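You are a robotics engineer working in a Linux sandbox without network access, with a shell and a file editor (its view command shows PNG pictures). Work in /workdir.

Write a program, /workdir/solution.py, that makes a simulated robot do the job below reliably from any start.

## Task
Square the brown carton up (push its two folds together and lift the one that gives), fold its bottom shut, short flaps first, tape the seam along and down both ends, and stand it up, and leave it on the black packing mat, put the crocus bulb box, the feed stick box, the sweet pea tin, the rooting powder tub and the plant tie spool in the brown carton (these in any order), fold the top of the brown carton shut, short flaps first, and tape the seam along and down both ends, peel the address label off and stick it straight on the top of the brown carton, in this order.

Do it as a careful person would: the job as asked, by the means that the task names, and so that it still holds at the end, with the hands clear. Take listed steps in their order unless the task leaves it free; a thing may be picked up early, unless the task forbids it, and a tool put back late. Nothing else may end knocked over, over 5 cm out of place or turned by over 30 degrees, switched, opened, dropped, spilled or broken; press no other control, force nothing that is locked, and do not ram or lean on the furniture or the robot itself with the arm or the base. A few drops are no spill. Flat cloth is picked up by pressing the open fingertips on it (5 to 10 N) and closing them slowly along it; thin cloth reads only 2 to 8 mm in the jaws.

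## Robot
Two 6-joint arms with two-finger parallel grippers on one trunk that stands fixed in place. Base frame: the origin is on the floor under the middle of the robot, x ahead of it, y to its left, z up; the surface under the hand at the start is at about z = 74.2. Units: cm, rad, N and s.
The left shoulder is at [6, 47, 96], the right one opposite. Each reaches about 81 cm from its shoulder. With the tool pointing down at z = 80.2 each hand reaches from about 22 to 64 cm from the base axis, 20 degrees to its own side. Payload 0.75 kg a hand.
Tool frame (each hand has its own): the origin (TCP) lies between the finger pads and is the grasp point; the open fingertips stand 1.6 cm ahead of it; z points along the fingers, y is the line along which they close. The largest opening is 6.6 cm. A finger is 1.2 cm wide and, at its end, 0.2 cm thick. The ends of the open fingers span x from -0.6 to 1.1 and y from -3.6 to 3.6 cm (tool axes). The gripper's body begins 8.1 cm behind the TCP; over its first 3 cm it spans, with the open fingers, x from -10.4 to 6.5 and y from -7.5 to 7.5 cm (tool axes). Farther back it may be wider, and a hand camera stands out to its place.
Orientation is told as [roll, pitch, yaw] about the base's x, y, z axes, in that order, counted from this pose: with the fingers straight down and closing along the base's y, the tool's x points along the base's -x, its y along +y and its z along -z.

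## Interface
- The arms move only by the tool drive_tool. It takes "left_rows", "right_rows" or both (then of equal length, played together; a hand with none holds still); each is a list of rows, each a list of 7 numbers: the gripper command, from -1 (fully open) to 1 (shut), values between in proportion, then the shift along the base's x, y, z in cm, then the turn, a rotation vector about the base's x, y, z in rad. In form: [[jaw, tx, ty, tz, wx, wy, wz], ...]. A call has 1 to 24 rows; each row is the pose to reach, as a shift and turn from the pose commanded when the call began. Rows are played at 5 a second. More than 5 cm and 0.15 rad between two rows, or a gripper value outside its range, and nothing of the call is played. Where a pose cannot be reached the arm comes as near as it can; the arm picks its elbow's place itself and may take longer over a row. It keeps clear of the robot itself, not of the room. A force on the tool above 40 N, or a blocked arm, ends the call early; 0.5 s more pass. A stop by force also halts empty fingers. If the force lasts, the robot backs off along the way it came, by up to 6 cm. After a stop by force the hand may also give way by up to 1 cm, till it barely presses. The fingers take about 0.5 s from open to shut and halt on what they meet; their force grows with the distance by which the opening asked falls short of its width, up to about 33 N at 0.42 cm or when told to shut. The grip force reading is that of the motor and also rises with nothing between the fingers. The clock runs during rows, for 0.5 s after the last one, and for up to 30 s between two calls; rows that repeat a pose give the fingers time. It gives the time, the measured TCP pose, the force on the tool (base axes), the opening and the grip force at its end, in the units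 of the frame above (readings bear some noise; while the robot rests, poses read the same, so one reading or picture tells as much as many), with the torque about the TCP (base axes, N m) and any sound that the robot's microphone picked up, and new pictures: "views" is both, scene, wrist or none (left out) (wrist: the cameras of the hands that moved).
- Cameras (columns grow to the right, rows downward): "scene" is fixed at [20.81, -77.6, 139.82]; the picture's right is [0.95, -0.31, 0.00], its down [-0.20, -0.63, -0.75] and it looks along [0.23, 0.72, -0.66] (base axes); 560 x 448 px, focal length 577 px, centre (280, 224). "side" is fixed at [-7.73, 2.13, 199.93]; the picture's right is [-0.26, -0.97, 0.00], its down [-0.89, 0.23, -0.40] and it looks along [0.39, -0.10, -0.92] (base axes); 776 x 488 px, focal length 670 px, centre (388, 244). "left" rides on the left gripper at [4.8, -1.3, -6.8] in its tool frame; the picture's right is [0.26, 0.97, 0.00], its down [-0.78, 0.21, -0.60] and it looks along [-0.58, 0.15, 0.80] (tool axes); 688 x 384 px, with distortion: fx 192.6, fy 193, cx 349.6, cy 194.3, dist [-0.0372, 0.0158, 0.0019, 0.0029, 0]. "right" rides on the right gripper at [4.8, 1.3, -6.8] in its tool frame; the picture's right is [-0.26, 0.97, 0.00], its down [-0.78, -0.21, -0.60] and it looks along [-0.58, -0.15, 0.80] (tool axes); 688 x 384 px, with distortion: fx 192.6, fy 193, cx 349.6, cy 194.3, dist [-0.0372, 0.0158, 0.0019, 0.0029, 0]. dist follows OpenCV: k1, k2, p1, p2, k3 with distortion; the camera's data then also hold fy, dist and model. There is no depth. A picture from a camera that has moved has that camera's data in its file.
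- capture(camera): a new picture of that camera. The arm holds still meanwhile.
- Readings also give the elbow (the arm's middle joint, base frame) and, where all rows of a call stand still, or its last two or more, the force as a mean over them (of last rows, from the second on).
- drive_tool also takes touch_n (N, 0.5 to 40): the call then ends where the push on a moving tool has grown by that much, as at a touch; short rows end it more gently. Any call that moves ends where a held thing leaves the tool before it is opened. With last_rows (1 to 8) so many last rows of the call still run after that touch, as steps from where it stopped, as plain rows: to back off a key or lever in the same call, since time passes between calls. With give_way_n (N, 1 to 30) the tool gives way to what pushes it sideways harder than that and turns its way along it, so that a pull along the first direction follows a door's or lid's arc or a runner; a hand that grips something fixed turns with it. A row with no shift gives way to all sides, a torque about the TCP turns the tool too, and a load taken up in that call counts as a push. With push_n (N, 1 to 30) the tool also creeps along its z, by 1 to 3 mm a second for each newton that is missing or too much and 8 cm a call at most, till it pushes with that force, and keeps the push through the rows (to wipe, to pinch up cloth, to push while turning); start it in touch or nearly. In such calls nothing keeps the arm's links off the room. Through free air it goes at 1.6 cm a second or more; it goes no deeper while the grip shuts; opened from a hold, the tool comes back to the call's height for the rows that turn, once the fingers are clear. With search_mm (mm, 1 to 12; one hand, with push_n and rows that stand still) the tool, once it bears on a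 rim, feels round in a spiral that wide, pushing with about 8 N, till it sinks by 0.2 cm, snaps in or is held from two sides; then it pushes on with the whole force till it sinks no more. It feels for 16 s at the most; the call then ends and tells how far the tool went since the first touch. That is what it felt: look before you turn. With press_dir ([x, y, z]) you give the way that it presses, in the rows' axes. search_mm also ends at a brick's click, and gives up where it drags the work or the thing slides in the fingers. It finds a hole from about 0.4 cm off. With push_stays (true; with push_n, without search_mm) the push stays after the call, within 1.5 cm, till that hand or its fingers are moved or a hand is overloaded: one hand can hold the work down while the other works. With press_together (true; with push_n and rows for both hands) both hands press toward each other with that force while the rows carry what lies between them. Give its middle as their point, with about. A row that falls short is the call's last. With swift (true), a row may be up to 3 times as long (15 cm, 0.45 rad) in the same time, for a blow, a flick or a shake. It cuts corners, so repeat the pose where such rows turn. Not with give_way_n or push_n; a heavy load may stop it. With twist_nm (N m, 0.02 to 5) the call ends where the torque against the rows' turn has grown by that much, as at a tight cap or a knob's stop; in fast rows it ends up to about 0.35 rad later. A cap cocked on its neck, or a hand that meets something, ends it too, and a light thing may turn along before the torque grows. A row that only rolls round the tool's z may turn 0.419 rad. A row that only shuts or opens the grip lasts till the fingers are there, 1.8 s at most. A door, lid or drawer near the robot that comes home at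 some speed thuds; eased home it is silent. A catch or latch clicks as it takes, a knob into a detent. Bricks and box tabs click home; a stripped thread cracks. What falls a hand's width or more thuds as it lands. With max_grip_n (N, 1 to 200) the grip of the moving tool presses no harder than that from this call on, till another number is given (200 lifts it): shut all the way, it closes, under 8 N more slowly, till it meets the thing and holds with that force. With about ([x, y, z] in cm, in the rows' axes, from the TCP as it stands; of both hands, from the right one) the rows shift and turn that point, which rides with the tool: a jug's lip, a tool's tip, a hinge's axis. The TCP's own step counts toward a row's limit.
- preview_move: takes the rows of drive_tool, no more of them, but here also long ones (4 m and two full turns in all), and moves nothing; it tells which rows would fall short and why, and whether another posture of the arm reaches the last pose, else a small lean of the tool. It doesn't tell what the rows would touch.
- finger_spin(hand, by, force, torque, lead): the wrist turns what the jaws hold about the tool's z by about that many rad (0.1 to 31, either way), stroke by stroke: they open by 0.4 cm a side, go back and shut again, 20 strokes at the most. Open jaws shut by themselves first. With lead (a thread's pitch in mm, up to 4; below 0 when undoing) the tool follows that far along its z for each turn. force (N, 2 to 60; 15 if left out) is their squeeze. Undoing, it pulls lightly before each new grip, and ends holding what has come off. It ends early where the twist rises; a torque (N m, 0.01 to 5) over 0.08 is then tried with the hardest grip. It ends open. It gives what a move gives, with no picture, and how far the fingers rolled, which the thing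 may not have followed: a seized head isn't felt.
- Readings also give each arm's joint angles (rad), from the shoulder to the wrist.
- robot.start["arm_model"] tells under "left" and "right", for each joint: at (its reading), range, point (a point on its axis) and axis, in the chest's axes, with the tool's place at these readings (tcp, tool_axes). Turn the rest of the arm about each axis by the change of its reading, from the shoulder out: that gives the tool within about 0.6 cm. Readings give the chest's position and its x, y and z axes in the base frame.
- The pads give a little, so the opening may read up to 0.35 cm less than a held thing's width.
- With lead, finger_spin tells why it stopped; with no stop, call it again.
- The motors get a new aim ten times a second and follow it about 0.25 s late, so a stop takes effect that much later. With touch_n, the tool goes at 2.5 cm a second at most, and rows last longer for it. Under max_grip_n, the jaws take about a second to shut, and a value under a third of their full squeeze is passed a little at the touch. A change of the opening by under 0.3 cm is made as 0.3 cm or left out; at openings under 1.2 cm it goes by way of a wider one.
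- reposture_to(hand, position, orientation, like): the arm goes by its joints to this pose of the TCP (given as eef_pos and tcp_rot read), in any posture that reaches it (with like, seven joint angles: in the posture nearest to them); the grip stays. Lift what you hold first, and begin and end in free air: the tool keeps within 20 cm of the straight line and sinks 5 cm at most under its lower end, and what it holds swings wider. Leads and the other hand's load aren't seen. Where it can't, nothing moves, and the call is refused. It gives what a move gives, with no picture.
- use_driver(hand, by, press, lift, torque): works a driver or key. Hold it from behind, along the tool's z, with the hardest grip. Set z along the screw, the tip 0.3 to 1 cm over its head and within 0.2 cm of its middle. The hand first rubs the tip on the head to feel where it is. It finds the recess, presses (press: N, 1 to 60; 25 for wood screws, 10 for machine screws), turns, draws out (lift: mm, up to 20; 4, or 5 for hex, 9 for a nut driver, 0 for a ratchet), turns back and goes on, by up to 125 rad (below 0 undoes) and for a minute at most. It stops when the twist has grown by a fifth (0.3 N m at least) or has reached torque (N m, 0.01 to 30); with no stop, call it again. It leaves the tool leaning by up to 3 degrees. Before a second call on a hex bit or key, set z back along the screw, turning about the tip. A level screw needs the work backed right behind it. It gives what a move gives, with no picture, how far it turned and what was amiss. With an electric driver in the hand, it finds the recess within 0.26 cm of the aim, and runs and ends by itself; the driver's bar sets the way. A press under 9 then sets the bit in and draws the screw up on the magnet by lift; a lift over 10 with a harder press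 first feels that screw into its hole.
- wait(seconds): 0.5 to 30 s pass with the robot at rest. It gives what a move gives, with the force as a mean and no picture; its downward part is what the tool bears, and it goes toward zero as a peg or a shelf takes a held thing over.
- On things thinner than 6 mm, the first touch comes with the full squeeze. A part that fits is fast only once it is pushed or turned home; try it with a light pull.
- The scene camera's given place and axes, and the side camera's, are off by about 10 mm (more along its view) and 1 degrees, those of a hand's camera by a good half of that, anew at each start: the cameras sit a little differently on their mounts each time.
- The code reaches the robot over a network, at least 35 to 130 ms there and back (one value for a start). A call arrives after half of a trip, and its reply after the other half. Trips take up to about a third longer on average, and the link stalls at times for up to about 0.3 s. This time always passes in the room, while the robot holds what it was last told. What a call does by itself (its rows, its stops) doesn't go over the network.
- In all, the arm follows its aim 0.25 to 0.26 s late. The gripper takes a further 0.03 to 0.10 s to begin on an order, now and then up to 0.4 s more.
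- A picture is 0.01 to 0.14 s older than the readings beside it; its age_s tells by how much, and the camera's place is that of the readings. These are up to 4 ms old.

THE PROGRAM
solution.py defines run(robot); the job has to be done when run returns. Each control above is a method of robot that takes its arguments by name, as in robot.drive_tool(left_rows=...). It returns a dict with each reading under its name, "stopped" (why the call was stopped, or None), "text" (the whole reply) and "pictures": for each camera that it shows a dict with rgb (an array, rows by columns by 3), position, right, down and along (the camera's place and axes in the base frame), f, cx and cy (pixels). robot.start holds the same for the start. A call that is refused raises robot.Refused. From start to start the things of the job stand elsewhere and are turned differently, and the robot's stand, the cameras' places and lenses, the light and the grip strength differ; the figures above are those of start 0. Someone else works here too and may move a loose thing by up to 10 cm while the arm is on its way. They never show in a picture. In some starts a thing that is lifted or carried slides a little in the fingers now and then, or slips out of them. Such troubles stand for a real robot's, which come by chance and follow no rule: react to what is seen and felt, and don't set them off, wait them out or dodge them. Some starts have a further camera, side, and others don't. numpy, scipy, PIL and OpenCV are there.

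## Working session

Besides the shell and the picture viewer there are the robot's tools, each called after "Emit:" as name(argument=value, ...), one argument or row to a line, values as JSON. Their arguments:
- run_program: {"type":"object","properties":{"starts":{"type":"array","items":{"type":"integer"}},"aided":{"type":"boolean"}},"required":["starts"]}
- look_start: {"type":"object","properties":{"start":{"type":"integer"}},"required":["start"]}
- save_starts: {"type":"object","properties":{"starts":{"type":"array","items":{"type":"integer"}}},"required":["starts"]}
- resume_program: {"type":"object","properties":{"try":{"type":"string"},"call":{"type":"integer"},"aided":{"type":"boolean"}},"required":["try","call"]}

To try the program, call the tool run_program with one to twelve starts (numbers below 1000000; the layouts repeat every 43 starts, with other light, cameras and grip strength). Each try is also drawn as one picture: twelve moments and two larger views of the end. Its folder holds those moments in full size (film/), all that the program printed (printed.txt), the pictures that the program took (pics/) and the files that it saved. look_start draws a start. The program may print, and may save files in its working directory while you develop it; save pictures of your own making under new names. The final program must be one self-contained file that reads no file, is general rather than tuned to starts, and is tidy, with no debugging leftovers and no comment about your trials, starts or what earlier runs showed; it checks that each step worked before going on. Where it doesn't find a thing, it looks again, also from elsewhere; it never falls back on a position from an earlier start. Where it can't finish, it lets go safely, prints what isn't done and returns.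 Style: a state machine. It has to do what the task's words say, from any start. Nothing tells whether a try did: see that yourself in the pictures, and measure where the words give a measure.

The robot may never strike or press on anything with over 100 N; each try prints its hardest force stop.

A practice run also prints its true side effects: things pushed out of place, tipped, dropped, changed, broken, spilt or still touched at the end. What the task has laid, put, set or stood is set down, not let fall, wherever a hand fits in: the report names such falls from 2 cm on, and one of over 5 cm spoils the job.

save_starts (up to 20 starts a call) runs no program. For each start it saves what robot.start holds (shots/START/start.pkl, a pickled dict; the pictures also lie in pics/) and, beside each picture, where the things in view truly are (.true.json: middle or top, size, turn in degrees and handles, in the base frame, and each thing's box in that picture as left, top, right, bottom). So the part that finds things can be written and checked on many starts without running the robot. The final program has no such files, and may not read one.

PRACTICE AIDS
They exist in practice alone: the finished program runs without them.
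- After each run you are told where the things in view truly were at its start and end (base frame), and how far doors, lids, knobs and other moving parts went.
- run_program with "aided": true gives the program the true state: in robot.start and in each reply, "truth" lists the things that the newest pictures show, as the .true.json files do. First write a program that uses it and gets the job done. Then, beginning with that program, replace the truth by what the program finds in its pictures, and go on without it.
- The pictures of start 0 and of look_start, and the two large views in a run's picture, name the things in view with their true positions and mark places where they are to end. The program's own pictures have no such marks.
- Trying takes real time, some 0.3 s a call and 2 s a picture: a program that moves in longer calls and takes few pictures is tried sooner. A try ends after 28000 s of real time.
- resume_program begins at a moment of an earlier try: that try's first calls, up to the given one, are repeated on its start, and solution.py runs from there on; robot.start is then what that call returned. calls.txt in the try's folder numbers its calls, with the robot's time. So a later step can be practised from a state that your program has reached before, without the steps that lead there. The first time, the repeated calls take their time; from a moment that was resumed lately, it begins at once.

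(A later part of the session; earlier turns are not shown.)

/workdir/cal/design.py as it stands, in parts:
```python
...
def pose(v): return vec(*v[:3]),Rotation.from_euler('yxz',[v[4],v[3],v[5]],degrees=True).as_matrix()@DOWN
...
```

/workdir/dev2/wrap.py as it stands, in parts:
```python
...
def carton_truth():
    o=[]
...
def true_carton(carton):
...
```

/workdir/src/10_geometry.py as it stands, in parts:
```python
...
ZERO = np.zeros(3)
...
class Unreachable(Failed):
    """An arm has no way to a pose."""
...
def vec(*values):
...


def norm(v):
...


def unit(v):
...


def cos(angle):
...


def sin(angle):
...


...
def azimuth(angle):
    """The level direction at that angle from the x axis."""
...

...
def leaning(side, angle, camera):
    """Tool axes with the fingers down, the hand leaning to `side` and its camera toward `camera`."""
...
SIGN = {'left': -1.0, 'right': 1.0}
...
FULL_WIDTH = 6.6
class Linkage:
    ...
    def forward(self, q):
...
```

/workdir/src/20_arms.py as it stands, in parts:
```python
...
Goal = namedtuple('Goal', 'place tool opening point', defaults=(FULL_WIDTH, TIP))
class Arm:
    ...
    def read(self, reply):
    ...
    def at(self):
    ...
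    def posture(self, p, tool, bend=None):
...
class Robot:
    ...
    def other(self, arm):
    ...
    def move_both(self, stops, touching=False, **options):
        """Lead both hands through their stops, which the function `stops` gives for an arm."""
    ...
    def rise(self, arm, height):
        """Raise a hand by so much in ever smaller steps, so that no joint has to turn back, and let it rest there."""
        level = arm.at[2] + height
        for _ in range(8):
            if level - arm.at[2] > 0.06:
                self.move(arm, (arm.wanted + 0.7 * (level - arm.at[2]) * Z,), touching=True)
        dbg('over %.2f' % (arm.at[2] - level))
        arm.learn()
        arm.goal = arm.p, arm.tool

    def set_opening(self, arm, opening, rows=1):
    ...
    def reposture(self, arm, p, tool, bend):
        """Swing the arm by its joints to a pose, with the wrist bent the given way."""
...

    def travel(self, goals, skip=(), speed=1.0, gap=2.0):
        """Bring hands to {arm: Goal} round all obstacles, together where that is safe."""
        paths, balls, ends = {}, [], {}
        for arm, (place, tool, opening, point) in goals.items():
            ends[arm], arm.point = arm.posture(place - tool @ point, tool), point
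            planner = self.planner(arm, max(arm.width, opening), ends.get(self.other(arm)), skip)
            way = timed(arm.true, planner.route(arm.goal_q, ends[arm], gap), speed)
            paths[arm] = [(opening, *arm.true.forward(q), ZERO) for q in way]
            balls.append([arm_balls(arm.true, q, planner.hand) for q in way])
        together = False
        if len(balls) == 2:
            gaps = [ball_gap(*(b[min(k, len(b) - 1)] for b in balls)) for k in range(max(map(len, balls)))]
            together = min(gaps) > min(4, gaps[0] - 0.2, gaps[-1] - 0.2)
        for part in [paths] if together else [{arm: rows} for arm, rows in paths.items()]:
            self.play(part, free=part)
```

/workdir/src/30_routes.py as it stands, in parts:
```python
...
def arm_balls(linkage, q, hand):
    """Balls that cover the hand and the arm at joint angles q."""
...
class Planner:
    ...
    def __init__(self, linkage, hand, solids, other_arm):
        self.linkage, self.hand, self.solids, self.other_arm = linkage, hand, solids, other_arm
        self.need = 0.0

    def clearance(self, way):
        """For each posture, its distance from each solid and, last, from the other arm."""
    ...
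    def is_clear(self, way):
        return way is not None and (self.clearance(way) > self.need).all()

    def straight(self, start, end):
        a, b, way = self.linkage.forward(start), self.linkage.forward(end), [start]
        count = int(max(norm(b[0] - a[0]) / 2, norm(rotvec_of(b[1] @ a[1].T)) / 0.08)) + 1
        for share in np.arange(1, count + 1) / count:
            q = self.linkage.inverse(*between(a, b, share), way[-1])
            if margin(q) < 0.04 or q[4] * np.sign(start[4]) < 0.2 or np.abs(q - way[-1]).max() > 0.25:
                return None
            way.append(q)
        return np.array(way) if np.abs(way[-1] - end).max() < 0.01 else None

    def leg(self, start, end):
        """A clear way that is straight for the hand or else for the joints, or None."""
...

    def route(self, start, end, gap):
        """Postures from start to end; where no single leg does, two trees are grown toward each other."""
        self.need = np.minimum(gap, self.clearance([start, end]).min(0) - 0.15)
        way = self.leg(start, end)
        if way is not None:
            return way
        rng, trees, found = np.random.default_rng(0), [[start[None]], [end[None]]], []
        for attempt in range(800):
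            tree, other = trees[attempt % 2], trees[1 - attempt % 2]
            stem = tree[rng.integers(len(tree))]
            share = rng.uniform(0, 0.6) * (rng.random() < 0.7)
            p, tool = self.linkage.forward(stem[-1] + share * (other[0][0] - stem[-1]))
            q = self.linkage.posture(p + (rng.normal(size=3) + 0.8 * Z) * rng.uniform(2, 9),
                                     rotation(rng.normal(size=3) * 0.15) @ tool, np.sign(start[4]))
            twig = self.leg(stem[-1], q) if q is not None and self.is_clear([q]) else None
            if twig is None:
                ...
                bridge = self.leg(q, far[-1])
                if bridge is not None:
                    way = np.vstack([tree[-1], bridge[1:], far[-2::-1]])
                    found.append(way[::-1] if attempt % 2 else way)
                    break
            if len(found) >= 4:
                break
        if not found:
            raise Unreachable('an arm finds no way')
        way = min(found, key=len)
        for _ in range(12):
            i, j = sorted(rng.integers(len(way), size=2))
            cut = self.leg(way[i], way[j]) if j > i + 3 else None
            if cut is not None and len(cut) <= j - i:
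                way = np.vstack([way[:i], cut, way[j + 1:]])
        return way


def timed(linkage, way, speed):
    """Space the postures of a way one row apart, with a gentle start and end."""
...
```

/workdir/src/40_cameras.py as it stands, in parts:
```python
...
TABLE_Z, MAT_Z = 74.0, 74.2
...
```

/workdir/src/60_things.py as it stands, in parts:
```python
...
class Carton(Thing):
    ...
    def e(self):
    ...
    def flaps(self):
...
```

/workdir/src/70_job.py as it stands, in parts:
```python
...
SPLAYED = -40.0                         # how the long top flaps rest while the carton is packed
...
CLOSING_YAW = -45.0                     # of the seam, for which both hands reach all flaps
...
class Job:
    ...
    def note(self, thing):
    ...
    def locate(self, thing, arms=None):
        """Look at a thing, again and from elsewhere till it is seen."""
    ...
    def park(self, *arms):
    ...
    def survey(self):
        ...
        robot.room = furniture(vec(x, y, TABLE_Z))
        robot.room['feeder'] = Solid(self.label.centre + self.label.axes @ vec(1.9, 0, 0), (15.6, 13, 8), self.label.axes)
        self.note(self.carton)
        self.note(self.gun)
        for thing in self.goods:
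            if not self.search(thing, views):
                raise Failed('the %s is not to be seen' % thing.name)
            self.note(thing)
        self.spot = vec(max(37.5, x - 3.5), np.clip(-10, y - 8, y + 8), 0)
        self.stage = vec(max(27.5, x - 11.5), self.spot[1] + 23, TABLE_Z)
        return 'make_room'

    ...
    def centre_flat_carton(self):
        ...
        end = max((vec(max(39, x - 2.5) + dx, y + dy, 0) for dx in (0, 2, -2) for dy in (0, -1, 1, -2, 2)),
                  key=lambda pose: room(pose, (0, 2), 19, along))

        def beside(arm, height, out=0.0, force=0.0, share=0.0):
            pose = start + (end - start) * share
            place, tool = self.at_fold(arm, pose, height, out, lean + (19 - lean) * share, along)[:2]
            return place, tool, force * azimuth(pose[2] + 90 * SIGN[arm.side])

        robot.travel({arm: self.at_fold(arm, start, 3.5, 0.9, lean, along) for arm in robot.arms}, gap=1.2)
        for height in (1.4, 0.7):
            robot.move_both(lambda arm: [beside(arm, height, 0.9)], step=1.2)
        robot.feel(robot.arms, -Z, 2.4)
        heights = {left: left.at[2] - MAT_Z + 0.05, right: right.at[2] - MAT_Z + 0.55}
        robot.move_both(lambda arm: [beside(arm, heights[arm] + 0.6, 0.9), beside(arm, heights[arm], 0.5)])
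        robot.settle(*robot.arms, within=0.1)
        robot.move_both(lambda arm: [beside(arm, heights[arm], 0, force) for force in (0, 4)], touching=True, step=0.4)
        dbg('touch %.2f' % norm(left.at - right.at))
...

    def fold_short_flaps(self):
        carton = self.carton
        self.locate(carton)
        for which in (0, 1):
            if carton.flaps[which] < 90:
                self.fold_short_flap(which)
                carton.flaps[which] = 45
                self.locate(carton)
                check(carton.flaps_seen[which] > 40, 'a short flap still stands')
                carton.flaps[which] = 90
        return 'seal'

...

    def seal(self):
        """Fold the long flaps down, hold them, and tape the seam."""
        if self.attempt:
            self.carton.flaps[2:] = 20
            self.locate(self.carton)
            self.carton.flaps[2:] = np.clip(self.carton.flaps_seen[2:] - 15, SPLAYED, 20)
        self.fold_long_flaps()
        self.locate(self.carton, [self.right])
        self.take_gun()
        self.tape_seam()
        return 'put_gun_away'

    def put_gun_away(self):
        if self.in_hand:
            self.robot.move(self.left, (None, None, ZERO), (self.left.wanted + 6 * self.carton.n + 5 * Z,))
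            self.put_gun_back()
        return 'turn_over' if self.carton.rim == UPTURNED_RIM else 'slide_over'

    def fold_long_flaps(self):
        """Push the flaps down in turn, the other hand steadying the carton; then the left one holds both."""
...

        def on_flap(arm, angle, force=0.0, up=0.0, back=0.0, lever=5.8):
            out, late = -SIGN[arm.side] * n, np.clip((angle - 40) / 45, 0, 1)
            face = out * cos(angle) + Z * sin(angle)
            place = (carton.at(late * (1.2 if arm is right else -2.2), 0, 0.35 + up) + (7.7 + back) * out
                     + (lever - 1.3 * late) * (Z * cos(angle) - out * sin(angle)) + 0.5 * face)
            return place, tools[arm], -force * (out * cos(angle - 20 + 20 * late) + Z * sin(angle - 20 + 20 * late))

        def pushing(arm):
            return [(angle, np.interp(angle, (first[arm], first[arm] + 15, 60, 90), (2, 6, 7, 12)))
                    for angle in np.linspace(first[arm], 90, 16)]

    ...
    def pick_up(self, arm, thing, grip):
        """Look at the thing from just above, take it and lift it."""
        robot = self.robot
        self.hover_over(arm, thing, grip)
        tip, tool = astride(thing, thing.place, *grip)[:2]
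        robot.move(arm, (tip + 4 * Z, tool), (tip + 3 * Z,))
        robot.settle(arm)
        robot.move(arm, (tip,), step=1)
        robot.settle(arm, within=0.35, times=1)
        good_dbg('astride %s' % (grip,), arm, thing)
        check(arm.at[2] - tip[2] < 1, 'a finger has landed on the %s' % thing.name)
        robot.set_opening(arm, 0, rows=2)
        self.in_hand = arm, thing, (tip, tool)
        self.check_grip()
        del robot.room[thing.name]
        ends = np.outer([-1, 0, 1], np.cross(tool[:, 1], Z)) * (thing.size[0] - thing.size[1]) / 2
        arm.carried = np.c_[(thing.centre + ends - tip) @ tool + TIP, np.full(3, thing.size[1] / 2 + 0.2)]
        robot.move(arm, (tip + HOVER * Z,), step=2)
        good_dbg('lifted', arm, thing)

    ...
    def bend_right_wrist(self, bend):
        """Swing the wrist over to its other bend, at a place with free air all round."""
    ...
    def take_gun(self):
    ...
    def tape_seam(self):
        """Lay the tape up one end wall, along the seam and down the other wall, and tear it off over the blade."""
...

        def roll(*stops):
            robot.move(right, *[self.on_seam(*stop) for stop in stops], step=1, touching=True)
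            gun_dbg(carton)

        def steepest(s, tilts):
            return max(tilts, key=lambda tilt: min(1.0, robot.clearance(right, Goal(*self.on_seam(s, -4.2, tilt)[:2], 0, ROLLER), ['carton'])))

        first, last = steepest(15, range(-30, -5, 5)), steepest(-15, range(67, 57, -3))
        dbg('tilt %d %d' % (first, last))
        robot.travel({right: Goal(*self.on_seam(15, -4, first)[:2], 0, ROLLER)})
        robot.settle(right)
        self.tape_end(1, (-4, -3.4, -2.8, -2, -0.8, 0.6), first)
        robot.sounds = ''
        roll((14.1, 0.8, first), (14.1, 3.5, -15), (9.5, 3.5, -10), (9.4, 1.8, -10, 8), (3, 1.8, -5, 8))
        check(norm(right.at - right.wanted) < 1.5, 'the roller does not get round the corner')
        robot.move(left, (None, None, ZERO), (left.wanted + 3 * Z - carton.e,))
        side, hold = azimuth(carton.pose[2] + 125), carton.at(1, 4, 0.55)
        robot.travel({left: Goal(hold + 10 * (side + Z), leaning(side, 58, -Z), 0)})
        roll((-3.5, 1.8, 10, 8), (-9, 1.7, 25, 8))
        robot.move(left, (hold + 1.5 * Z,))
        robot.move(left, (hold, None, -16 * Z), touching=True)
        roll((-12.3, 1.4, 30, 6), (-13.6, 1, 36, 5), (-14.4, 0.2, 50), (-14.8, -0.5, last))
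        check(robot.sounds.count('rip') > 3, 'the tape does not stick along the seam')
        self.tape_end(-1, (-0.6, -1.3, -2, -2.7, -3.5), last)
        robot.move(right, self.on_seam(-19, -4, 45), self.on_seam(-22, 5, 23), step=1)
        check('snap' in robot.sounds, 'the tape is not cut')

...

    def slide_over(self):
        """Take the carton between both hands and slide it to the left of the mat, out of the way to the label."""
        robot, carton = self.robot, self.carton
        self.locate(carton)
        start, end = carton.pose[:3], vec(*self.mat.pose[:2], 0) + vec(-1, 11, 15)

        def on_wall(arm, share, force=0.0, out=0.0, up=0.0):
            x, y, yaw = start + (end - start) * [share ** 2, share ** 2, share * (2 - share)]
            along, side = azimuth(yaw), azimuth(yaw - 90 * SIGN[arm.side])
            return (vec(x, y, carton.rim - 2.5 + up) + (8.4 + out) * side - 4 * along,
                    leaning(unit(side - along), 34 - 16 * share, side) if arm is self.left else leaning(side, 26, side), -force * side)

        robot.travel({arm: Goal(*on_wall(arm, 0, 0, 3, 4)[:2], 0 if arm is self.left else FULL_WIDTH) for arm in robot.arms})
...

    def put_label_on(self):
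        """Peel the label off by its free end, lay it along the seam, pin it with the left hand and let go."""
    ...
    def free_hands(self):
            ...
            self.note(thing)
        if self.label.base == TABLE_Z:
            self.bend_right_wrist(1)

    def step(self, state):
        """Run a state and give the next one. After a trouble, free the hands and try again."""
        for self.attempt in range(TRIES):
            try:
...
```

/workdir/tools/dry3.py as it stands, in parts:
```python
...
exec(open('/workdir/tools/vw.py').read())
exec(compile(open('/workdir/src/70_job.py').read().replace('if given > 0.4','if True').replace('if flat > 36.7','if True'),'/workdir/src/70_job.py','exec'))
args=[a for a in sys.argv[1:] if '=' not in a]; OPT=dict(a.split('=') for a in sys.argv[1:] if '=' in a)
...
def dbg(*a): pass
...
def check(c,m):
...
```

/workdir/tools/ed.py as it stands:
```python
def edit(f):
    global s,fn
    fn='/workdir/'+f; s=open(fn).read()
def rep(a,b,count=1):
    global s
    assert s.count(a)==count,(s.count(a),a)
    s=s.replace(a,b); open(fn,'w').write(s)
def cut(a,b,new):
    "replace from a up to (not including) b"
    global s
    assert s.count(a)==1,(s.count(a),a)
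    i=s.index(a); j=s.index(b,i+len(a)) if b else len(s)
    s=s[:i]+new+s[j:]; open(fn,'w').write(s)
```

```bash
cd /workdir && python3 tools/lg.py 105 0 380 720 | cut -c1-150 | grep -v "^#[0-9]* see carton.*moved [01]\." | head -90
```

```text
== #386 t623 r480 pack
#389 see feed stick box [43.2 7.2 80] q1.7 moved 0.2 ([43.2, 7.0, 75.2], 80.0, 0)
#393 astride (0, 10, 0) l [-0.2 0.1 -0.1] w6.59 rel[0.2 -0.4 0.5] z75.2 yaw80 tilt0 sn[-9.9 19.6]
#395 lifted l [-0.1 0.1 -0.3] w4.34 rel[0.1 -0.3 0.5] z80.0 yaw80 tilt0 sn[-9.9 19.6]
#400 set l [-0.2 0.2 -0] w4.34 rel[0.1 -0.3 0.4] z75.3 yaw50 tilt0 sn[-23 10.5]
#403 left l [-0.1 0.2 -0] w6.61 rel[0 -0.2 -4.6] z75.2 yaw50 tilt0 sn[-23 10.5]
== #403 t650 r493 pack
#410 see feed stick box [27.4 9.6 49.9] q2.0 moved 0.3 ([27.4, 9.3, 75.2], 50.0, 0)
#415 astride (0, -15, 0) r [0 -0.1 -0.2] w6.55 rel[-0.1 -0.2 0.6] z75.2 yaw50 tilt0 sn[-23 10.5]
#417 lifted r [-0.1 -0.3 -1.2] w4.34 rel[0 -0.2 0.3] z78.9 yaw49 tilt2 sn[-22.9 10.4]
#422 set r [-0.1 0.3 0.4] w4.32 rel[-0.2 -0.4 0.4] z77.3 yaw-43 tilt17 sn[-0.1 3.2]
#425 left r [-0.1 0.2 -0.2] w6.61 rel[0 -0.1 -19.9] z76.1 yaw-43 tilt0 sn[-0.2 3.4]
== #425 t686 r515 pack
#428 see crocus bulb box [29.6 24.2 -44] q2.4 moved 0.2 ([29.7, 23.9, 76.0], -44.0, 0)
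#432 astride (0, 0, 0) l [0 0.1 -0] w6.61 rel[0 -0.4 0] z76.0 yaw-44 tilt0 sn[-31.3 22.7]
#434 lifted l [-0.1 -0.1 0.2] w5.33 rel[0.1 -0.3 0.1] z81.3 yaw-44 tilt0 sn[-31.3 22.6]
#439 set l [0 0.1 0.3] w5.33 rel[0 -0.2 0.1] z76.5 yaw-115 tilt0 sn[-22.8 10.5]
#442 left l [0 0 0.3] w6.52 rel[0 -0.2 -5.3] z76.0 yaw-115 tilt0 sn[-22.8 10.5]
== #442 t710 r528 pack
#449 see crocus bulb box [27.6 9.7 65.5] q2.1 moved 0.4 ([27.5, 9.2, 76.0], -115.0, 0)
#451 astride (0, -15, 0) r [0.1 0.1 0.2] w6.61 rel[-0.2 -0.6 -0.2] z76.0 yaw-115 tilt0 sn[-22.9 10.5]
#453 lifted r [-0.1 -0.3 -1.3] w5.33 rel[-0.2 -0.6 -0.1] z79.6 yaw-115 tilt1 sn[-22.7 10.1]
#458 set r [0.2 0.1 0.3] w5.31 rel[-0.5 0 -0.1] z77.9 yaw137 tilt11 sn[-0.3 -3.1]
#461 left r [-0.1 0.1 -0.2] w6.52 rel[-0.5 -0.4 -19.9] z76.9 yaw137 tilt0 sn[-0.2 -3.6]
== #461 t746 r548 pack
#465 see sweet pea tin [52.8 14.1 3.3] q1.9 moved 0.1 ([52.8, 13.8, 75.1], -177.0, 0)
#469 astride (0, -10, 0) l [0.1 0.1 0.2] w6.52 rel[-0.1 -0.4 0.1] z75.1 yaw-177 tilt0 sn[-7.6 31.2]
 #471 STOP stopped in row 3 (left hand): the held thing left the tool
pack: an arm was stopped (stopped in row 3 (left hand): the held thing left the tool)
#477 see sweet pea tin [52.1 14.1 2.3] q1.8 moved 0.8 ([52.1, 13.8, 75.1], -178.0, 0)
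#481 astride (0, -10, 0) l [0 0.2 0.2] w6.61 rel[0 -0.4 0.1] z75.1 yaw-178 tilt0 sn[-8.1 30.7]
#483 lifted l [-0.1 -0.1 -0.5] w4.90 rel[-0.1 -0.3 -0.3] z79.0 yaw-177 tilt3 sn[-8.1 30.5]
#489 set l [-0.1 0.2 0.5] w4.90 rel[0.1 -0.1 -0.3] z75.1 yaw50 tilt0 sn[-23 10.7]
#492 left l [-0.2 0 -0] w6.59 rel[0.2 -0.1 -4.7] z75.1 yaw50 tilt0 sn[-22.9 10.6]
== #492 t798 r577 pack
#499 see sweet pea tin [27.7 9.9 50.4] q1.6 moved 0.6 ([27.5, 9.3, 75.1], 50.0, 0)
#503 astride (0, -15, 0) r [-0.2 0.2 0.2] w6.52 rel[0 -0.8 0.1] z75.1 yaw50 tilt0 sn[-22.8 10.9]
 #505 STOP stopped in row 3 (right hand): the held thing left the tool
pack: an arm was stopped (stopped in row 3 (right hand): the held thing left the tool)
 #509 STOP stopped in row 11 (left hand): the force on the tool passed its limit at 40 N (the readings are from after the
pack: an arm was stopped (stopped in row 11 (left hand): the force on the tool passed its limit at 40 N (the readings are from after the stop) (hand o
#520 see sweet pea tin [27.6 9.6 49.5] q1.6 moved 0.3 ([27.5, 9.2, 75.1], 46.0, 0)
#525 astride (0, -15, 0) r [0.1 -0.2 -0.3] w6.61 rel[-0.2 -0.2 0.6] z75.1 yaw46 tilt0 sn[-22.8 13.9]
#527 lifted r [0.1 -0.5 -0.8] w4.90 rel[0 -0.2 0.7] z79.7 yaw47 tilt0 sn[-22.4 13.8]
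#532 set r [0.2 -0.1 0.5] w4.90 rel[-0.1 -0.4 0.7] z79.9 yaw-37 tilt19 sn[0.3 3.3]
#535 left r [2 -1 -0.6] w6.59 rel[-2.1 1 -16.8] z78.4 yaw-34 tilt0 sn[-0.1 3.7]
== #535 t872 r620 pack
#538 see rooting powder tub [55.3 6.1 0] q1.8 moved 0.1 ([55.6, 5.7, 76.0], -179.0, 0)
#542 astride (330, -20, 0) l [0.1 0 0.1] w6.53 rel[0.2 -0.4 -0.1] z76.0 yaw-179 tilt0 sn[1.3 28.8]
#544 lifted l [-0.3 -0.1 -0.6] w4.19 rel[0.3 -0.4 -0] z80.4 yaw-179 tilt1 sn[1.2 28.5]
#549 set l [-0.1 0.2 0.2] w4.19 rel[0.1 -0.4 -0.3] z76.0 yaw96 tilt1 sn[-22.7 13.8]
#552 left l [0 0 0.2] w6.61 rel[0 -0.2 -5.2] z76.0 yaw96 tilt0 sn[-22.7 13.8]
== #552 t899 r633 pack
#559 see rooting powder tub [31.9 12 65] q1.0 moved 5.1 ([32.2, 11.9, 76.0], 96.0, 0)
pack: the rooting powder tub has moved
#567 see carton [37.8 -17 -7.9 1.6 1.2 34.2 -48.9 -48.5] q1.5 moved 2.2 off [-0.2 -0.3 -0.1]_[36.5 -24.8 79.5] y172 t90 btf-44 ftf-37 ltf0 rtf-1
#570 see rooting powder tub [33.6 13 65] q0.7 moved 2.0 ([33.7, 12.8, 76.0], 96.0, 0)
#572 see rooting powder tub [33.6 13.1 65] q1.1 moved 2.1 ([33.7, 12.8, 76.0], 96.0, 0)
pack: the right arm cannot reach [33 13 82]
#583 see rooting powder tub [33.6 13 65] q1.6 moved 0.1 ([33.7, 12.8, 76.0], 96.0, 0)
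#588 astride (0, -20, 0) r [0.1 0.1 0.1] w6.59 rel[0 -0.3 -0.1] z76.0 yaw96 tilt0 sn[-8.2 29]
#590 lifted r [-0.1 -0.5 -1.3] w4.12 rel[0.1 -0.3 -0] z79.7 yaw96 tilt2 sn[-8.2 28.4]
#595 set r [0.3 0.1 0.1] w4.12 rel[-0.3 -0.3 0] z81.4 yaw23 tilt5 sn[0 -3]
#598 left r [2.3 -1.1 -0.8] w6.61 rel[-2.3 0.9 -15.3] z80.9 yaw24 tilt0 sn[0 -3]
== #598 t975 r680 pack
#601 see plant tie spool [38.4 18.1 -41.5] q2.1 moved 0.3 ([38.6, 17.7, 76.0], -4.0, 0)
#605 astride (0, 0, 0) l [0 0.1 0.2] w6.61 rel[0.2 -0.5 -0.2] z76.0 yaw-4 tilt0 sn[-4 34.5]
#607 lifted l [0.1 -0.1 -0] w4.36 rel[0.3 -0.4 -0.2] z80.8 yaw-3 tilt0 sn[-3.8 34.4]
#612 set l [0.1 -0.1 0.2] w4.36 rel[0.2 -0.4 -0.2] z76.1 yaw-17 tilt0 sn[-13.5 24.3]
#615 left l [0.1 -0.1 0.2] w6.61 rel[0.2 -0.4 -5.2] z76.0 yaw-17 tilt0 sn[-13.5 24.3]
== #615 t997 r690 pack
#622 see plant tie spool [27.7 9.1 65] q2.0 moved 0.3 ([27.8, 8.9, 76.0], -17.0, 0)
#626 astride (0, -15, 0) r [-0.2 -0.2 -0.1] w6.61 rel[0.3 0 0.1] z76.0 yaw-17 tilt0 sn[-13.6 24.2]
#628 lifted r [0.2 -0.5 -1.2] w4.34 rel[0.2 0 0.1] z79.9 yaw-19 tilt1 sn[-13.3 24]
 #633 STOP stopped in row 2 (right hand): the force on the tool passed its limit at 40 N (the readings are from after the
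pack: an arm was stopped (stopped in row 2 (right hand): the force on the tool passed its limit at 40 N (the readings are from after the stop))
#641 set r [0 -0.1 0.1] w4.39 rel[0.2 0 0.3] z76.5 yaw-19 tilt6 sn[-13.5 24.3]
#644 left r [0.6 -0.1 -0.7] w6.59 rel[-0.4 0 -4.3] z76.0 yaw-19 tilt0 sn[-13.6 24.3]
#648 see carton [35.7 -17.2 4.8 1.9 2.6 -4.9 -6.4 -45] q1.5 moved 2.3 off [-0.3 -0.1 0.2]_[36.1 -25 79.5] y-175 t90 btf-35 ftf-36 ltf0 rtf-1
#651 see plant tie spool [27.8 9.2 65] q2.2 moved 0.1 ([27.8, 9.0, 76.0], -19.0, 0)
#656 astride (0, -15, 0) r [0.3 0.1 0.3] w6.59 rel[-0.2 -0.3 -0.3] z76.0 yaw-19 tilt0 sn[-5.7 26.8]
#658 lifted r [0.2 -0.1 -0.8] w4.34 rel[-0.1 -0.4 -0.3] z79.9 yaw-19 tilt1 sn[-5.6 26.5]
#663 set r [0.1 0 0.2] w4.34 rel[-0.4 -0.3 -0.3] z81.8 yaw-78 tilt5 sn[-0.3 2.9]
#666 left r [2.5 0.3 0.4] w6.61 rel[-2.7 -0.5 -15.9] z81.5 yaw-78 tilt0 sn[-0.2 3]
== #666 t1082 r737 fold_short_flaps
#675 pinched l[-0.2 -0.4 0.7] F[-2 2 1] w6.6 r[4.5 -1.7 1.4] F[-1 0 0] w1.8 _[35.6 -25.3 79.5] y-176 t90 btf-35 ftf-36 ltf12
fold_short_flaps: a short flap still stands
#694 pinched l[-0.1 0.1 0] F[5 -4 -1] w6.6 r[3.7 -1 2.2] F[-7 -2 9] w1.9 _[39 -25.3 79.4] y-172 t90 ftf-36 ltf113
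#701 see carton [37.8 -17.5 7.3 1.4 80 -0.5 -41.2 -38.6] q1.5 moved 2.8 off [-0.3 -0.2 -0.3]_[38.5 -25.3 79.4] y-173 t90 btf-35 ftf-36 ltf66 rtf-1
#706 pinched l[-0.2 0.1 0.3] F[1 -1 -2] w6.6 r[4.2 -1.8 1.5] F[3 4 4] w2.0 _[42.3 -26.1 79.4] y-173 t90 btf-35 ftf-36 rtf123
```

```bash
cd /workdir && grep -n "" runs/105_start0/log.txt | sed -n '/#503 astride/,/#525 astride/p' | cut -c1-420; sed -n 504,522p runs/105_start0/calls.txt | cut -c1-200; grep -h "STOP\|REACH" runs/105_start*/log.txt | sed 's/#[0-9]*//; s/row [0-9]*/row N/' | sort | uniq -c
```

```text
148:#503 astride (0, -15, 0) r [-0.2  0.2  0.2] w6.52 rel[ 0.  -0.8  0.1] z75.1 yaw50 tilt0 sn[-22.8  10.9]
149:  #505 STOP stopped in row 3 (right hand): the held thing left the tool; the commanded pose is now the measured one
150:pack: an arm was stopped (stopped in row 3 (right hand): the held thing left the tool; the commanded pose is now the measured one)
151:  #509 STOP stopped in row 11 (left hand): the force on the tool passed its limit at 40 N (the readings are from after the
152:pack: an arm was stopped (stopped in row 11 (left hand): the force on the tool passed its limit at 40 N (the readings are from after the stop) (hand on the other arm); the commanded pose is now the measured one)
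153:#517 see carton [ 36.6 -15.9 -38.8   0.8   7.3   6.2 -41.  -44.5] q1.5 moved 1.7 carton off [-0.3 -0.2 -0.2]_[ 31.4 -21.8  79.4] y141 t90 btf-37 bw87 ftf-37 ltf0 lw92 rtf1 rw92
154:#520 see sweet pea tin [27.6  9.6 49.5] q1.6 moved 0.3 ([27.5, 9.2, 75.1], 46.0, 0)
155:#525 astride (0, -15, 0) r [ 0.1 -0.2 -0.3] w6.61 rel[-0.2 -0.2  0.6] z75.1 yaw46 tilt0 sn[-22.8  13.9]
504 818.4 s drive_tool
505 820.4 s drive_tool
506 821.3 s drive_tool
507 822.1 s drive_tool
508 824.4 s drive_tool
509 828.3 s drive_tool
510 829.4 s drive_tool
511 830.3 s drive_tool
512 831.3 s drive_tool
513 832.2 s drive_tool
514 838.7 s drive_tool
515 838.8 s capture
516 839.0 s capture
517 839.1 s capture
518 843.1 s drive_tool
519 849.2 s drive_tool
520 849.4 s capture
521 850.9 s drive_tool
522 851.8 s drive_tool
      1    REACH left  row N (row 1: the arm can't take that pose from this posture; short by 0.6 cm and 0.0 rad)
      2    STOP stopped in row N (left hand): the force on the tool passed its limit at 40 N (the readings are from after the
      1    STOP stopped in row N (left hand): the force on the tool passed its limit at 50 N (the readings are from after the
      2    STOP stopped in row N (left hand): the held thing left the tool; the commanded pose is now the measured one
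      1    STOP stopped in row N (right hand): the force on the tool passed its limit at 40 N (the readings are from after the
      1    STOP stopped in row N (right hand): the force on the tool passed its limit at 44 N (the readings are from after th
     22    STOP stopped in row N (right hand): the held thing left the tool; the commanded pose is now the measured one
```

```bash
cd /workdir && cat > tmp/e.py <<'EOF'
exec(open('tools/ed.py').read())
edit('src/30_routes.py')
rep("""        self.need = 0.0

    def clearance""","""        self.ends, self.gap, self.slope = [], 0.0, 0.0

    def clearance""")
rep("""        return way is not None and (self.clearance(way) > self.need).all()
""","""        \"\"\"A way must keep the gap, but may close in on something as it nears an end that lies close to it.\"\"\"
        if way is None:
            return False
        places = np.array([self.linkage.forward(q)[0] for q in way])
        needs = [gaps + self.slope * np.linalg.norm(places - place, axis=1)[:, None] for place, gaps in self.ends]
        return (self.clearance(way) > np.minimum(self.gap, np.min(needs, 0))).all()
""")
cut("    def route(self, start, end, gap):","        rng, trees, found","""    def route(self, start, end):
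        \"\"\"Postures from start to end, with ample room if there is such a way.\"\"\"
        self.ends = [(self.linkage.forward(q)[0], self.clearance([q])[0] - 0.15) for q in (start, end)]
        check(self.ends[1][1][-1] > -1.5, 'the other arm is in the way')
        for self.gap, self.slope, attempts in ((4, 0.3, 60), (2.5, 0.15, 120), (1.5, 0, 800)):
            way = self.arch(start, end)
            way = self.search(start, end, attempts) if way is None else way
            if way is not None:
                return way
        raise Unreachable('an arm finds no way')

    def arch(self, start, end):
        \"\"\"The lowest clear way that goes up, across and down, or None.\"\"\"
        def lift(q, height):
            p, tool = self.linkage.forward(q)
            top = self.linkage.posture(p + height * Z, tool, np.sign(q[4])) if height else q
            return None if top is None else self.leg(q, top) if height else q[None]

        ups, downs = ([(height, lift(q, height)) for height in (0, 5, 10, 16)] for q in (start, end))
        for (_, up), (_, down) in sorted(product(ups, downs), key=lambda pair: pair[0][0] + pair[1][0]):
            across = None if up is None or down is None else self.leg(up[-1], down[-1])
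            if across is not None:
                return np.vstack([up[:-1], across, down[-2::-1]])

    def search(self, start, end, attempts):
        \"\"\"A clear way found by growing two trees toward each other, or None.\"\"\"
""")
rep("for attempt in range(800):","for attempt in range(attempts):")
rep("""            raise Unreachable('an arm finds no way')
        way = min(found""","""            return None
        way = min(found""")
edit('src/20_arms.py')
cut("    def travel(self","        together = False","""    def travel(self, goals, speed=1.0):
        \"\"\"Bring hands to {arm: Goal} round all obstacles, together where that is safe.\"\"\"
        paths, balls = {}, []
        ends = {arm: arm.posture(place - tool @ point, tool) for arm, (place, tool, _, point) in goals.items()}
        for arm in sorted(goals, key=lambda arm: -min(5, self.planner(arm, FULL_WIDTH).clearance([ends[arm]])[0, -1])):
            opening, arm.point = goals[arm][2:]
            planner = self.planner(arm, max(arm.width, opening), ends[self.other(arm)] if paths else None)
            way = timed(arm.true, planner.route(arm.goal_q, ends[arm]), speed)
            paths[arm] = [(opening, *arm.true.forward(q), ZERO) for q in way]
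            balls.append([arm_balls(arm.true, q, planner.hand) for q in way])
""")
rep("together = min(gaps) > min(4,","together = min(gaps) > min(6,")
rep("        dbg('over %.2f' % (arm.at[2] - level))\n","")
edit('src/70_job.py')
rep(", gap=1.2)",")")
EOF
python3 tmp/e.py; grep -n "skip=\|travel(.*skip" src/*.py | head; sed -n 60,120p tools/dry3.py; cat dry
```

```text
src/20_arms.py:244:    def planner(self, arm, opening, other_q=None, skip=()):
src/20_arms.py:251:    def clearance(self, arm, goal, skip=()):
src/20_arms.py:254:        return -99.0 if q is None else self.planner(arm, goal.opening, skip=skip).clearance([q])[0, :-1].min()
src/70_job.py:458:    def grips(self, arm, thing, place, need, pitches=PITCHES, rolls=(0,), skip=()):
src/70_job.py:572:        hemmed_in = not any(self.grips(self.left, thing, thing.place, 0.3, rolls=ROLLS[:3], skip=[other.name for other in self.goods]))
Robot.feel=lambda s,arms,way,reach:s.play({a:a.line((a.wanted+0.6*way,)) for a in arms})
exec(open('/workdir/tools/drystub.py').read())
GUNS=pickle.load(open('/workdir/cal/guns.pkl','rb'))
for st in [int(a) for a in args] or [s for s in range(40) if s!=25]:
    LAY=layout(st); LAY['tape gun']=GUNS[st]; link=Fake(st); job=link.job=Job(link); job.eyes.mounts.pop('side'); state='survey'; rng=np.random.default_rng(st+1000*int(OPT.get('rand',0))); [a.correct(np.r_[rng.normal(size=6)*[.015,.007,.005,.05,.03,.04],np.zeros(6)]) for a in job.robot.arms if 'rand' in OPT]; out=[]; t0=time.time()
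    try:
        while state not in('done',OPT.get('stop')):
            link.low={}; assert link.n<3000; new=globals()[state](job) if state.startswith('x_') else getattr(job,state)()
            low=['%s %.1f '%kv+link.where.get(kv[0],'') for kv in link.low.items() if kv[1]<float(OPT.get('gap',0.5)) and not (state=='put_label_on' and kv[1]>-2 and kv[0] in('r:feeder','arms','r:label'))]
            if low and state!='survey': out.append('%s[%s]'%(state,', '.join(low)))
            if new=='square_up' and 'goods' in OPT: job.carton=Carton(UPRIGHT_RIM,(*job.spot[:2],-45,0,0,0,SPLAYED,SPLAYED)); job.note(job.carton); job.park(job.left,job.right); new='pack'
            state=OPT['first'] if state=='survey' and 'first' in OPT else new
    except Failed as e:
        import traceback; out.append('FAIL %s %s %s'%(state,e,[f.lineno for f in traceback.extract_tb(e.__traceback__) if 'job' in f.filename or '/7' in f.filename]))
    if out or args: print(st,*out,'t%.0f n%d p%d'%(link.t,link.n,link.pics) if args else '',flush=True)
#!/bin/bash
cd /workdir; export OMP_NUM_THREADS=1 OPENBLAS_NUM_THREADS=1
python3 tools/dry3.py $(seq 0 19) "$@" > tmp/d1.txt 2>&1 &
python3 tools/dry3.py $(seq 20 24) $(seq 26 39) "$@" > tmp/d2.txt 2>&1; wait
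cat tmp/d1.txt tmp/d2.txt | sed 's/ t[0-9]* n[0-9]* p[0-9]*$//' | awk 'NF>1'
```

```bash
cd /workdir && cat > tmp/e.py <<'EOF'
exec(open('tools/ed.py').read())
edit('src/70_job.py')
rep("np.clip(-10, y - 8, y + 8), 0)","np.clip(-10, y - 7, y + 11), 0)")
rep("""    def fold_short_flaps(self):
        carton = self.carton
        self.locate(carton)
""","""    def slide_carton(self, end):
        \"\"\"Take the carton between both hands and slide it to a pose (x, y, yaw).\"\"\"
        robot, carton = self.robot, self.carton
        start = carton.pose[:3]

        def on_wall(arm, share, force=0.0, out=0.0, up=0.0):
            x, y, yaw = start + (end - start) * [share ** 2, share ** 2, share * (2 - share)]
            along, side = azimuth(yaw), azimuth(yaw - 90 * SIGN[arm.side])
            lean = np.interp(yaw, (CLOSING_YAW, 15), (34, 18))
            return (vec(x, y, carton.rim - 2.5 + up) + (8.4 + out) * side - 4 * along,
                    leaning(unit(side - along), lean, side) if arm is self.left else leaning(side, 26, side), -force * side)

        robot.travel({arm: Goal(*on_wall(arm, 0, 0, 3, 4)[:2], 0 if arm is self.left else FULL_WIDTH) for arm in robot.arms})
        steps = ([(0, 0, 2.5, 1), (0, 0, 0.7), (0, 2)] + [(share, 10) for share in np.linspace(0, 1, 14)]
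                 + [(1, 2), (1, 0, 1), (1, 0, 3, 1), (1, 0, 5, 6)])
        robot.move_both(lambda arm: [on_wall(arm, *step) for step in steps], touching=True, step=9)
        carton.pose[:3] = end
        self.note(carton)
        self.locate(carton)
        check(norm((carton.pose[:3] - end) * [0.8, 1, 0.2]) < 3.5, 'the carton did not slide along')

    def straighten(self):
        \"\"\"Look at the carton, and bring it back to its spot if it has been shoved away.\"\"\"
        self.locate(self.carton)
        spot = vec(*self.spot[:2], CLOSING_YAW)
        if norm((self.carton.pose[:3] - spot) * [1, 1, 0.33]) > 3.2:
            self.slide_carton(spot)

    def fold_short_flaps(self):
        carton = self.carton
        self.straighten()
""")
cut("    def slide_over(self):","    def put_label_on","""    def slide_over(self):
        \"\"\"Slide the carton to the left of the mat, out of the way to the label.\"\"\"
        self.locate(self.carton)
        self.slide_carton(vec(*self.mat.pose[:2], 0) + vec(-1, 11, 15))
        return 'put_label_on'

""")
cut("    def seal(self):","    def put_gun_away","""    def seal(self):
        \"\"\"Fold the long flaps down, hold them, and tape the seam.\"\"\"
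        carton = self.carton
        if self.attempt:
            carton.flaps[2:] = 20
            self.straighten()
            carton.flaps[2:] = np.clip(carton.flaps_seen[2:] - 15, SPLAYED, 20)
        self.fold_long_flaps()
        carton.flaps[2:] = 75
        self.locate(carton, [self.right])
        check(carton.flaps_seen[2:].min() > 66, 'a long flap has sprung up')
        carton.flaps[2:] = 90
        self.note(carton)
        self.take_gun()
        self.tape_seam()
        return 'put_gun_away'

""")
rep("np.interp(angle, (first[arm], first[arm] + 15, 60, 90), (2, 6, 7, 12))","np.interp(angle, (first[arm], max(first[arm], 0) + 15, 60, 90), (2, 6, 7, 12))")
rep("""        self.locate(carton)
        self.park(self.left)
        self.pick_up(right""","""        self.straighten()
        self.park(self.left)
        self.pick_up(right""")
rep("        robot.move(arm, (tip,), step=1)\n","        robot.move(arm, (tip,), step=1)\n")
rep("""        robot.set_opening(arm, 0, rows=2)
        self.in_hand = arm, thing, (tip, tool)""","""        if grip[2]:
            robot.move(arm, (tip - 0.03 * abs(grip[2]) * Z,), touching=True)
        robot.set_opening(arm, 0, rows=2)
        self.in_hand = arm, thing, (tip, tool)""")
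rep("""        side, hold = azimuth(carton.pose[2] + 125), carton.at(1, 4, 0.55)
        robot.travel({left: Goal(hold + 10 * (side + Z), leaning(side, 58, -Z), 0)})
""","""        robot.travel({left: Goal(hold + 10 * (side + Z), leaning(side, lean, -Z), 0)})
""")
rep("""        first, last = steepest(15""","""        def reaches(side, lean):
            return min(robot.clearance(left, Goal(hold + way, leaning(side, lean, -Z), 0), ['carton']) for way in (ZERO, 10 * (side + Z))) > 0

        hold, holds = carton.at(1, 4, 0.55), [(azimuth(carton.pose[2] + turn), lean) for lean in (58, 50) for turn in (125, 135, 115, 145)]
        side, lean = max(holds, key=lambda way: reaches(*way))
        first, last = steepest(15""")
rep("""        if self.label.base == TABLE_Z:
            self.bend_right_wrist(1)
""","""        if self.label.base == TABLE_Z:
            self.bend_right_wrist(1)
            self.park(self.left, self.right)
            for arm in self.robot.arms:
                self.robot.reposture(arm, arm.p + Z, arm.tool, 1)
""")
edit('tools/dry3.py')
rep(""".replace('if given > 0.4','if True').replace('if flat > 36.7','if True')""",""".replace('if given > 0.3','if True or 0').replace("rips += 'rip' in robot.sounds","rips += 1").replace("carton.pose[:2] += carton.e[:2] *","0 *")""")
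EOF
python3 tmp/e.py; cat > tmp/x2.py <<'EOF'
def x_flaps(J):
    robot=J.robot; _call=robot.call; c=J.carton
    def call(control,**kw):
        rep=_call(control,**kw)
        if control=='drive_tool' and robot.rows_per_call==4:
            d=J.left.at-c.at(); print('#',vec(d@c.e,d@c.n,d[2]),np.round(np.array(rep['left_contact_force'])@c.axes).astype(int),true_carton(c),carton_truth()[28:])
        return rep
    _move=robot.move
    def move(arm,*stops,**o):
        robot.rows_per_call=4 if len(stops)>10 else 24; _move(arm,*stops,**o); robot.rows_per_call=24
    robot.call=call; robot.move=move
    J.fold_long_flaps(); del robot.call,robot.move
    c.flaps[2:]=75; J.locate(c,[J.right])
    return 'done'
EOF
./mk -r 105 seal:1 FIRST=x_flaps FLAPS=top tmp/x2.py; (./dry gap=-0.3 > tmp/dry.txt 2>&1 &)
```

```text
105_start0 713; 105_start13 784; 105_start2 582; 105_start22 452; 105_start30 540; 105_start37 523; 105_start47 644; 105_start6 521; 105_start76 803; 105_start81 488; 
```

Emit:
resume_program(
  try="105_start22",
  call=452,
  aided=true,
)

```text
start 22: the program ran to its end; ended at 817 s after 16 calls; force stops 0; side effects: sw carton back top is still touched; sw carton front top is still touched; picture: runs/142_start22/film.png
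truly, at the start (base frame, cm): brown carton middle [39.0, -18.5, 74.4], turned -77.0 degrees; black packing mat top [43.5, -22.0, 74.2], turned 90.0 degrees; crocus bulb box middle [35.1, 5.3, 76.1], turned 107.0 degrees; brown carton inside top [34.7, -19.5, 82.0], turned -77.0 degrees; feed stick box middle [43.7, 9.3, 75.2], turned 100.0 degrees; sweet pea tin middle [41.7, 21.9, 75.1], turned -169.0 degrees; rooting powder tub middle [55.5, 11.0, 76.0], turned -141.0 degrees; plant tie spool middle [63.8, 11.4, 76.0], turned -11.0 degrees; address label middle [68.7, -32.5, 81.5], turned -97.0 degrees; brown carton left wall middle [38.2, -15.1, 75.0], turned to 2.0 degrees (shut 90.0, open 0.0); brown carton left bottom flap middle [30.0, -17.0, 75.0], turned to 0.0 degrees (shut 90.0, open 0.0); brown carton front bottom flap middle [30.4, -20.5, 74.4], turned to 0.0 degrees (shut 90.0, open 0.0); brown carton left top flap middle [46.5, -13.1, 75.0], turned to 0.0 degrees (shut 90.0, open 0.0); brown carton back wall middle [42.5, -33.1, 75.3], turned to 178.0 degrees (shut 90.0, open 0.0); brown carton back bottom flap middle [33.8, -35.1, 75.3], turned to 0.0 degrees (shut 90.0, open 0.0); brown carton front top flap middle [47.7, -16.4, 74.4], turned to 0.0 degrees (shut 90.0, open 0.0)
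truly, at the end (base frame, cm): brown carton middle [34.3, -20.2, 79.4], turned 137.0 degrees; black packing mat top [43.5, -22.0, 74.2], turned 90.0 degrees; crocus bulb box middle [37.1, -17.5, 76.9], turned -42.0 degrees; brown carton inside top [39.5, -14.6, 75.0], turned 137.0 degrees; feed stick box middle [41.9, -12.4, 76.1], turned 136.0 degrees; sweet pea tin middle [41.6, -12.4, 78.4], turned -43.0 degrees; rooting powder tub middle [37.8, -16.9, 80.9], turned 86.0 degrees; plant tie spool middle [42.0, -12.3, 81.5], turned -145.0 degrees; address label middle [68.7, -32.5, 81.5], turned -97.0 degrees; brown carton right top flap middle [34.3, -9.9, 84.0], turned to 91.5 degrees (shut 90.0, open 0.0); brown carton front top flap middle [36.9, -17.5, 84.5], turned to 90.4 degrees (shut 90.0, open 0.0); brown carton back top flap middle [42.6, -12.2, 84.5], turned to 89.4 degrees (shut 90.0, open 0.0); brown carton right wall middle [31.6, -7.2, 79.4], turned to 92.2 degrees (shut 90.0, open 0.0); brown carton back wall middle [45.2, -9.5, 79.4], turned to 87.8 degrees (shut 90.0, open 0.0); brown carton front bottom flap middle [36.9, -17.5, 74.4], turned to 90.0 degrees (shut 90.0, open 0.0); brown carton back bottom flap middle [42.6, -12.2, 74.4], turned to 90.0 degrees (shut 90.0, open 0.0)
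truly, parts that move: brown carton left wall turns from 90 (shut) to 0 (open) degrees: 2 at the start, 2 to 135 on the way, 92.2 at the end; brown carton left bottom flap turns from 90 (shut) to 0 (open) degrees: 0 at the start, 0 to 158.2 on the way, 89.7 at the end; brown carton front bottom flap turns from 90 (shut) to 0 (open) degrees: 0 at the start, 0 to 90.5 on the way, 90 at the end; brown carton left top flap turns from 90 (shut) to 0 (open) degrees: 0 at the start, -0.5 to 162.1 on the way, 94.3 at the end; brown carton back wall turns from 90 (shut) to 0 (open) degrees: 178 at the start, 45 to 178 on the way, 87.8 at the end; brown carton back bottom flap turns from 90 (shut) to 0 (open) degrees: 0 at the start, -1.7 to 90.5 on the way, 90 at the end; brown carton front top flap turns from 90 (shut) to 0 (open) degrees: 0 at the start, -71.6 to 90.4 on the way, 90.4 at the end; brown carton back top flap turns from 90 (shut) to 0 (open) degrees: 0 at the start, -71.5 to 90.4 on the way, 89.4 at the end
10:36:11 end #468 t817 real 24
```

```bash
cd /workdir && python3 tools/lg.py 142 22 | cut -c1-170
```

```text
== #452 t788 r0 x_flaps
#455 right down l[-0.7 -0.3 -0.3] F[-3 5 2] w0.0 r[-0.7 -0.1 -0.3] F[2 5 9] w6.6 _[34 -19.9 79.4] y136 t90 btf-18 ftf89 ltf94 rtf91
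# [-0.2 11 4.3] [8 1 -4] off [0 -0.7 0.9] 0 btf-26 ftf90 ltf94 rtf91
# [0.1 7.7 6.2] [1 2 -4] off [0 -0.7 0.9] 0 btf5 ftf90 ltf94 rtf91
# [-0.1 3.5 6.2] [-2 4 3] off [0 -0.7 0.9] 0 btf35 ftf90 ltf94 rtf91
# [-1.7 1 3.2] [10 0 3] off [0 -0.7 0.9] 0 btf65 ftf90 ltf94 rtf91
# [-2.9 1.6 0.2] [-2 -1 11] off [0 -0.7 0.9] 0 btf90 ftf90 ltf94 rtf91
#460 down l[-1.6 -0.6 -0.7] F[-3 1 11] w0.0 r[-0.6 -0.2 -0.4] F[2 4 8] w6.6 _[34 -19.9 79.4] y136 t90 btf90 ftf90 ltf94 rtf91
 #461 MOVED brown carton by [-0.1 -1.1 -0.1 2 0] in fold_long_flaps
#464 held l[0 0.1 0.2] F[-2 4 15] w6.6 r[0 -0.3 -0] F[5 4 -2] w6.6 _[34.3 -20.2 79.4] y137 t90 btf89 ftf90 ltf94 rtf91
#468 see carton [40.4 -14.8 -43.4 1.4 90 90 141.3 119.1] q1.9 moved 1.1 off [-0.8 -0.4 0.4]_[34.3 -20.2 79.4] y137 t90 btf89 ftf90 rtf91
end #468 t817 real 24
```

```bash
cd /workdir && cat > tmp/e.py <<'EOF'
exec(open('tools/ed.py').read())
edit('src/70_job.py')
rep("def on_flap(arm, angle, force=0.0, up=0.0, back=0.0, lever=5.8):","def on_flap(arm, angle, force=0.0, up=0.0, back=0.0, lever=None):")
rep("""            face = out * cos(angle) + Z * sin(angle)
            place = (carton.at(late""","""            face, lever = out * cos(angle) + Z * sin(angle), lever or (5.8 if arm is right else 5.2)
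            place = (carton.at(late""")
rep("(lever - 1.3 * late) * (Z","(lever + (4.5 - lever) * late) * (Z")
rep("""        carton.flaps[2:] = 75
        self.locate(carton, [self.right])
        check(carton.flaps_seen[2:].min() > 66, 'a long flap has sprung up')
        carton.flaps[2:] = 90
""","""        carton.flaps[2] = 70
        self.locate(carton, [self.right])
        check(carton.flaps_seen[2] > 62, 'a long flap has sprung up')
        carton.flaps[2] = 90
""")
EOF
python3 tmp/e.py; sleep 240; cat tmp/dry.txt; tail -n 3 tmp/d1.txt tmp/d2.txt | cut -c1-200
```

```text
==> tmp/d1.txt <==
16 t900 n396 p102
17 seal[arms -1.6 b34@787] t898 n401 p102
18 t927 n411 p103

==> tmp/d2.txt <==
37 seal[r:feeder -1.0 b26@778] t893 n387 p101
38 t884 n386 p101
39 t901 n396 p102
```

```bash
cd /workdir && sleep 15; cat tmp/dry.txt | cut -c1-250
```

```text
/workdir/src/20_arms.py:142: UserWarning: Gimbal lock detected. Setting third angle to zero since it is not possible to uniquely determine all angles.
  reply = getattr(self.link, control)(**arguments)
0 seal[arms -1.6 b21@787] seal[l:planter -0.4 b24@385, arms -1.6 b21@787]
2 square_up[r:tape -1.7 b6@179]
4 square_up[r:tape -0.8 b6@179] seal[arms -1.6 b21@787] seal[r:feeder -1.4 b26@778]
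6 seal[arms -1.6 b21@787] seal[l:planter -0.4 b24@385, arms -1.6 b21@787]
10 seal[arms -1.6 b34@787]
15 square_up[l:plant -1.4 b20@236]
17 seal[arms -1.6 b34@787]
19 seal[arms -1.6 b34@787] seal[l:planter -0.4 b24@385, arms -1.6 b21@787]
/workdir/src/20_arms.py:142: UserWarning: Gimbal lock detected. Setting third angle to zero since it is not possible to uniquely determine all angles.
  reply = getattr(self.link, control)(**arguments)
22 seal[arms -1.6 b26@787]
33 seal[r:feeder -1.4 b26@778]
35 seal[arms -1.6 b21@787]
37 seal[r:feeder -1.0 b26@778]
```

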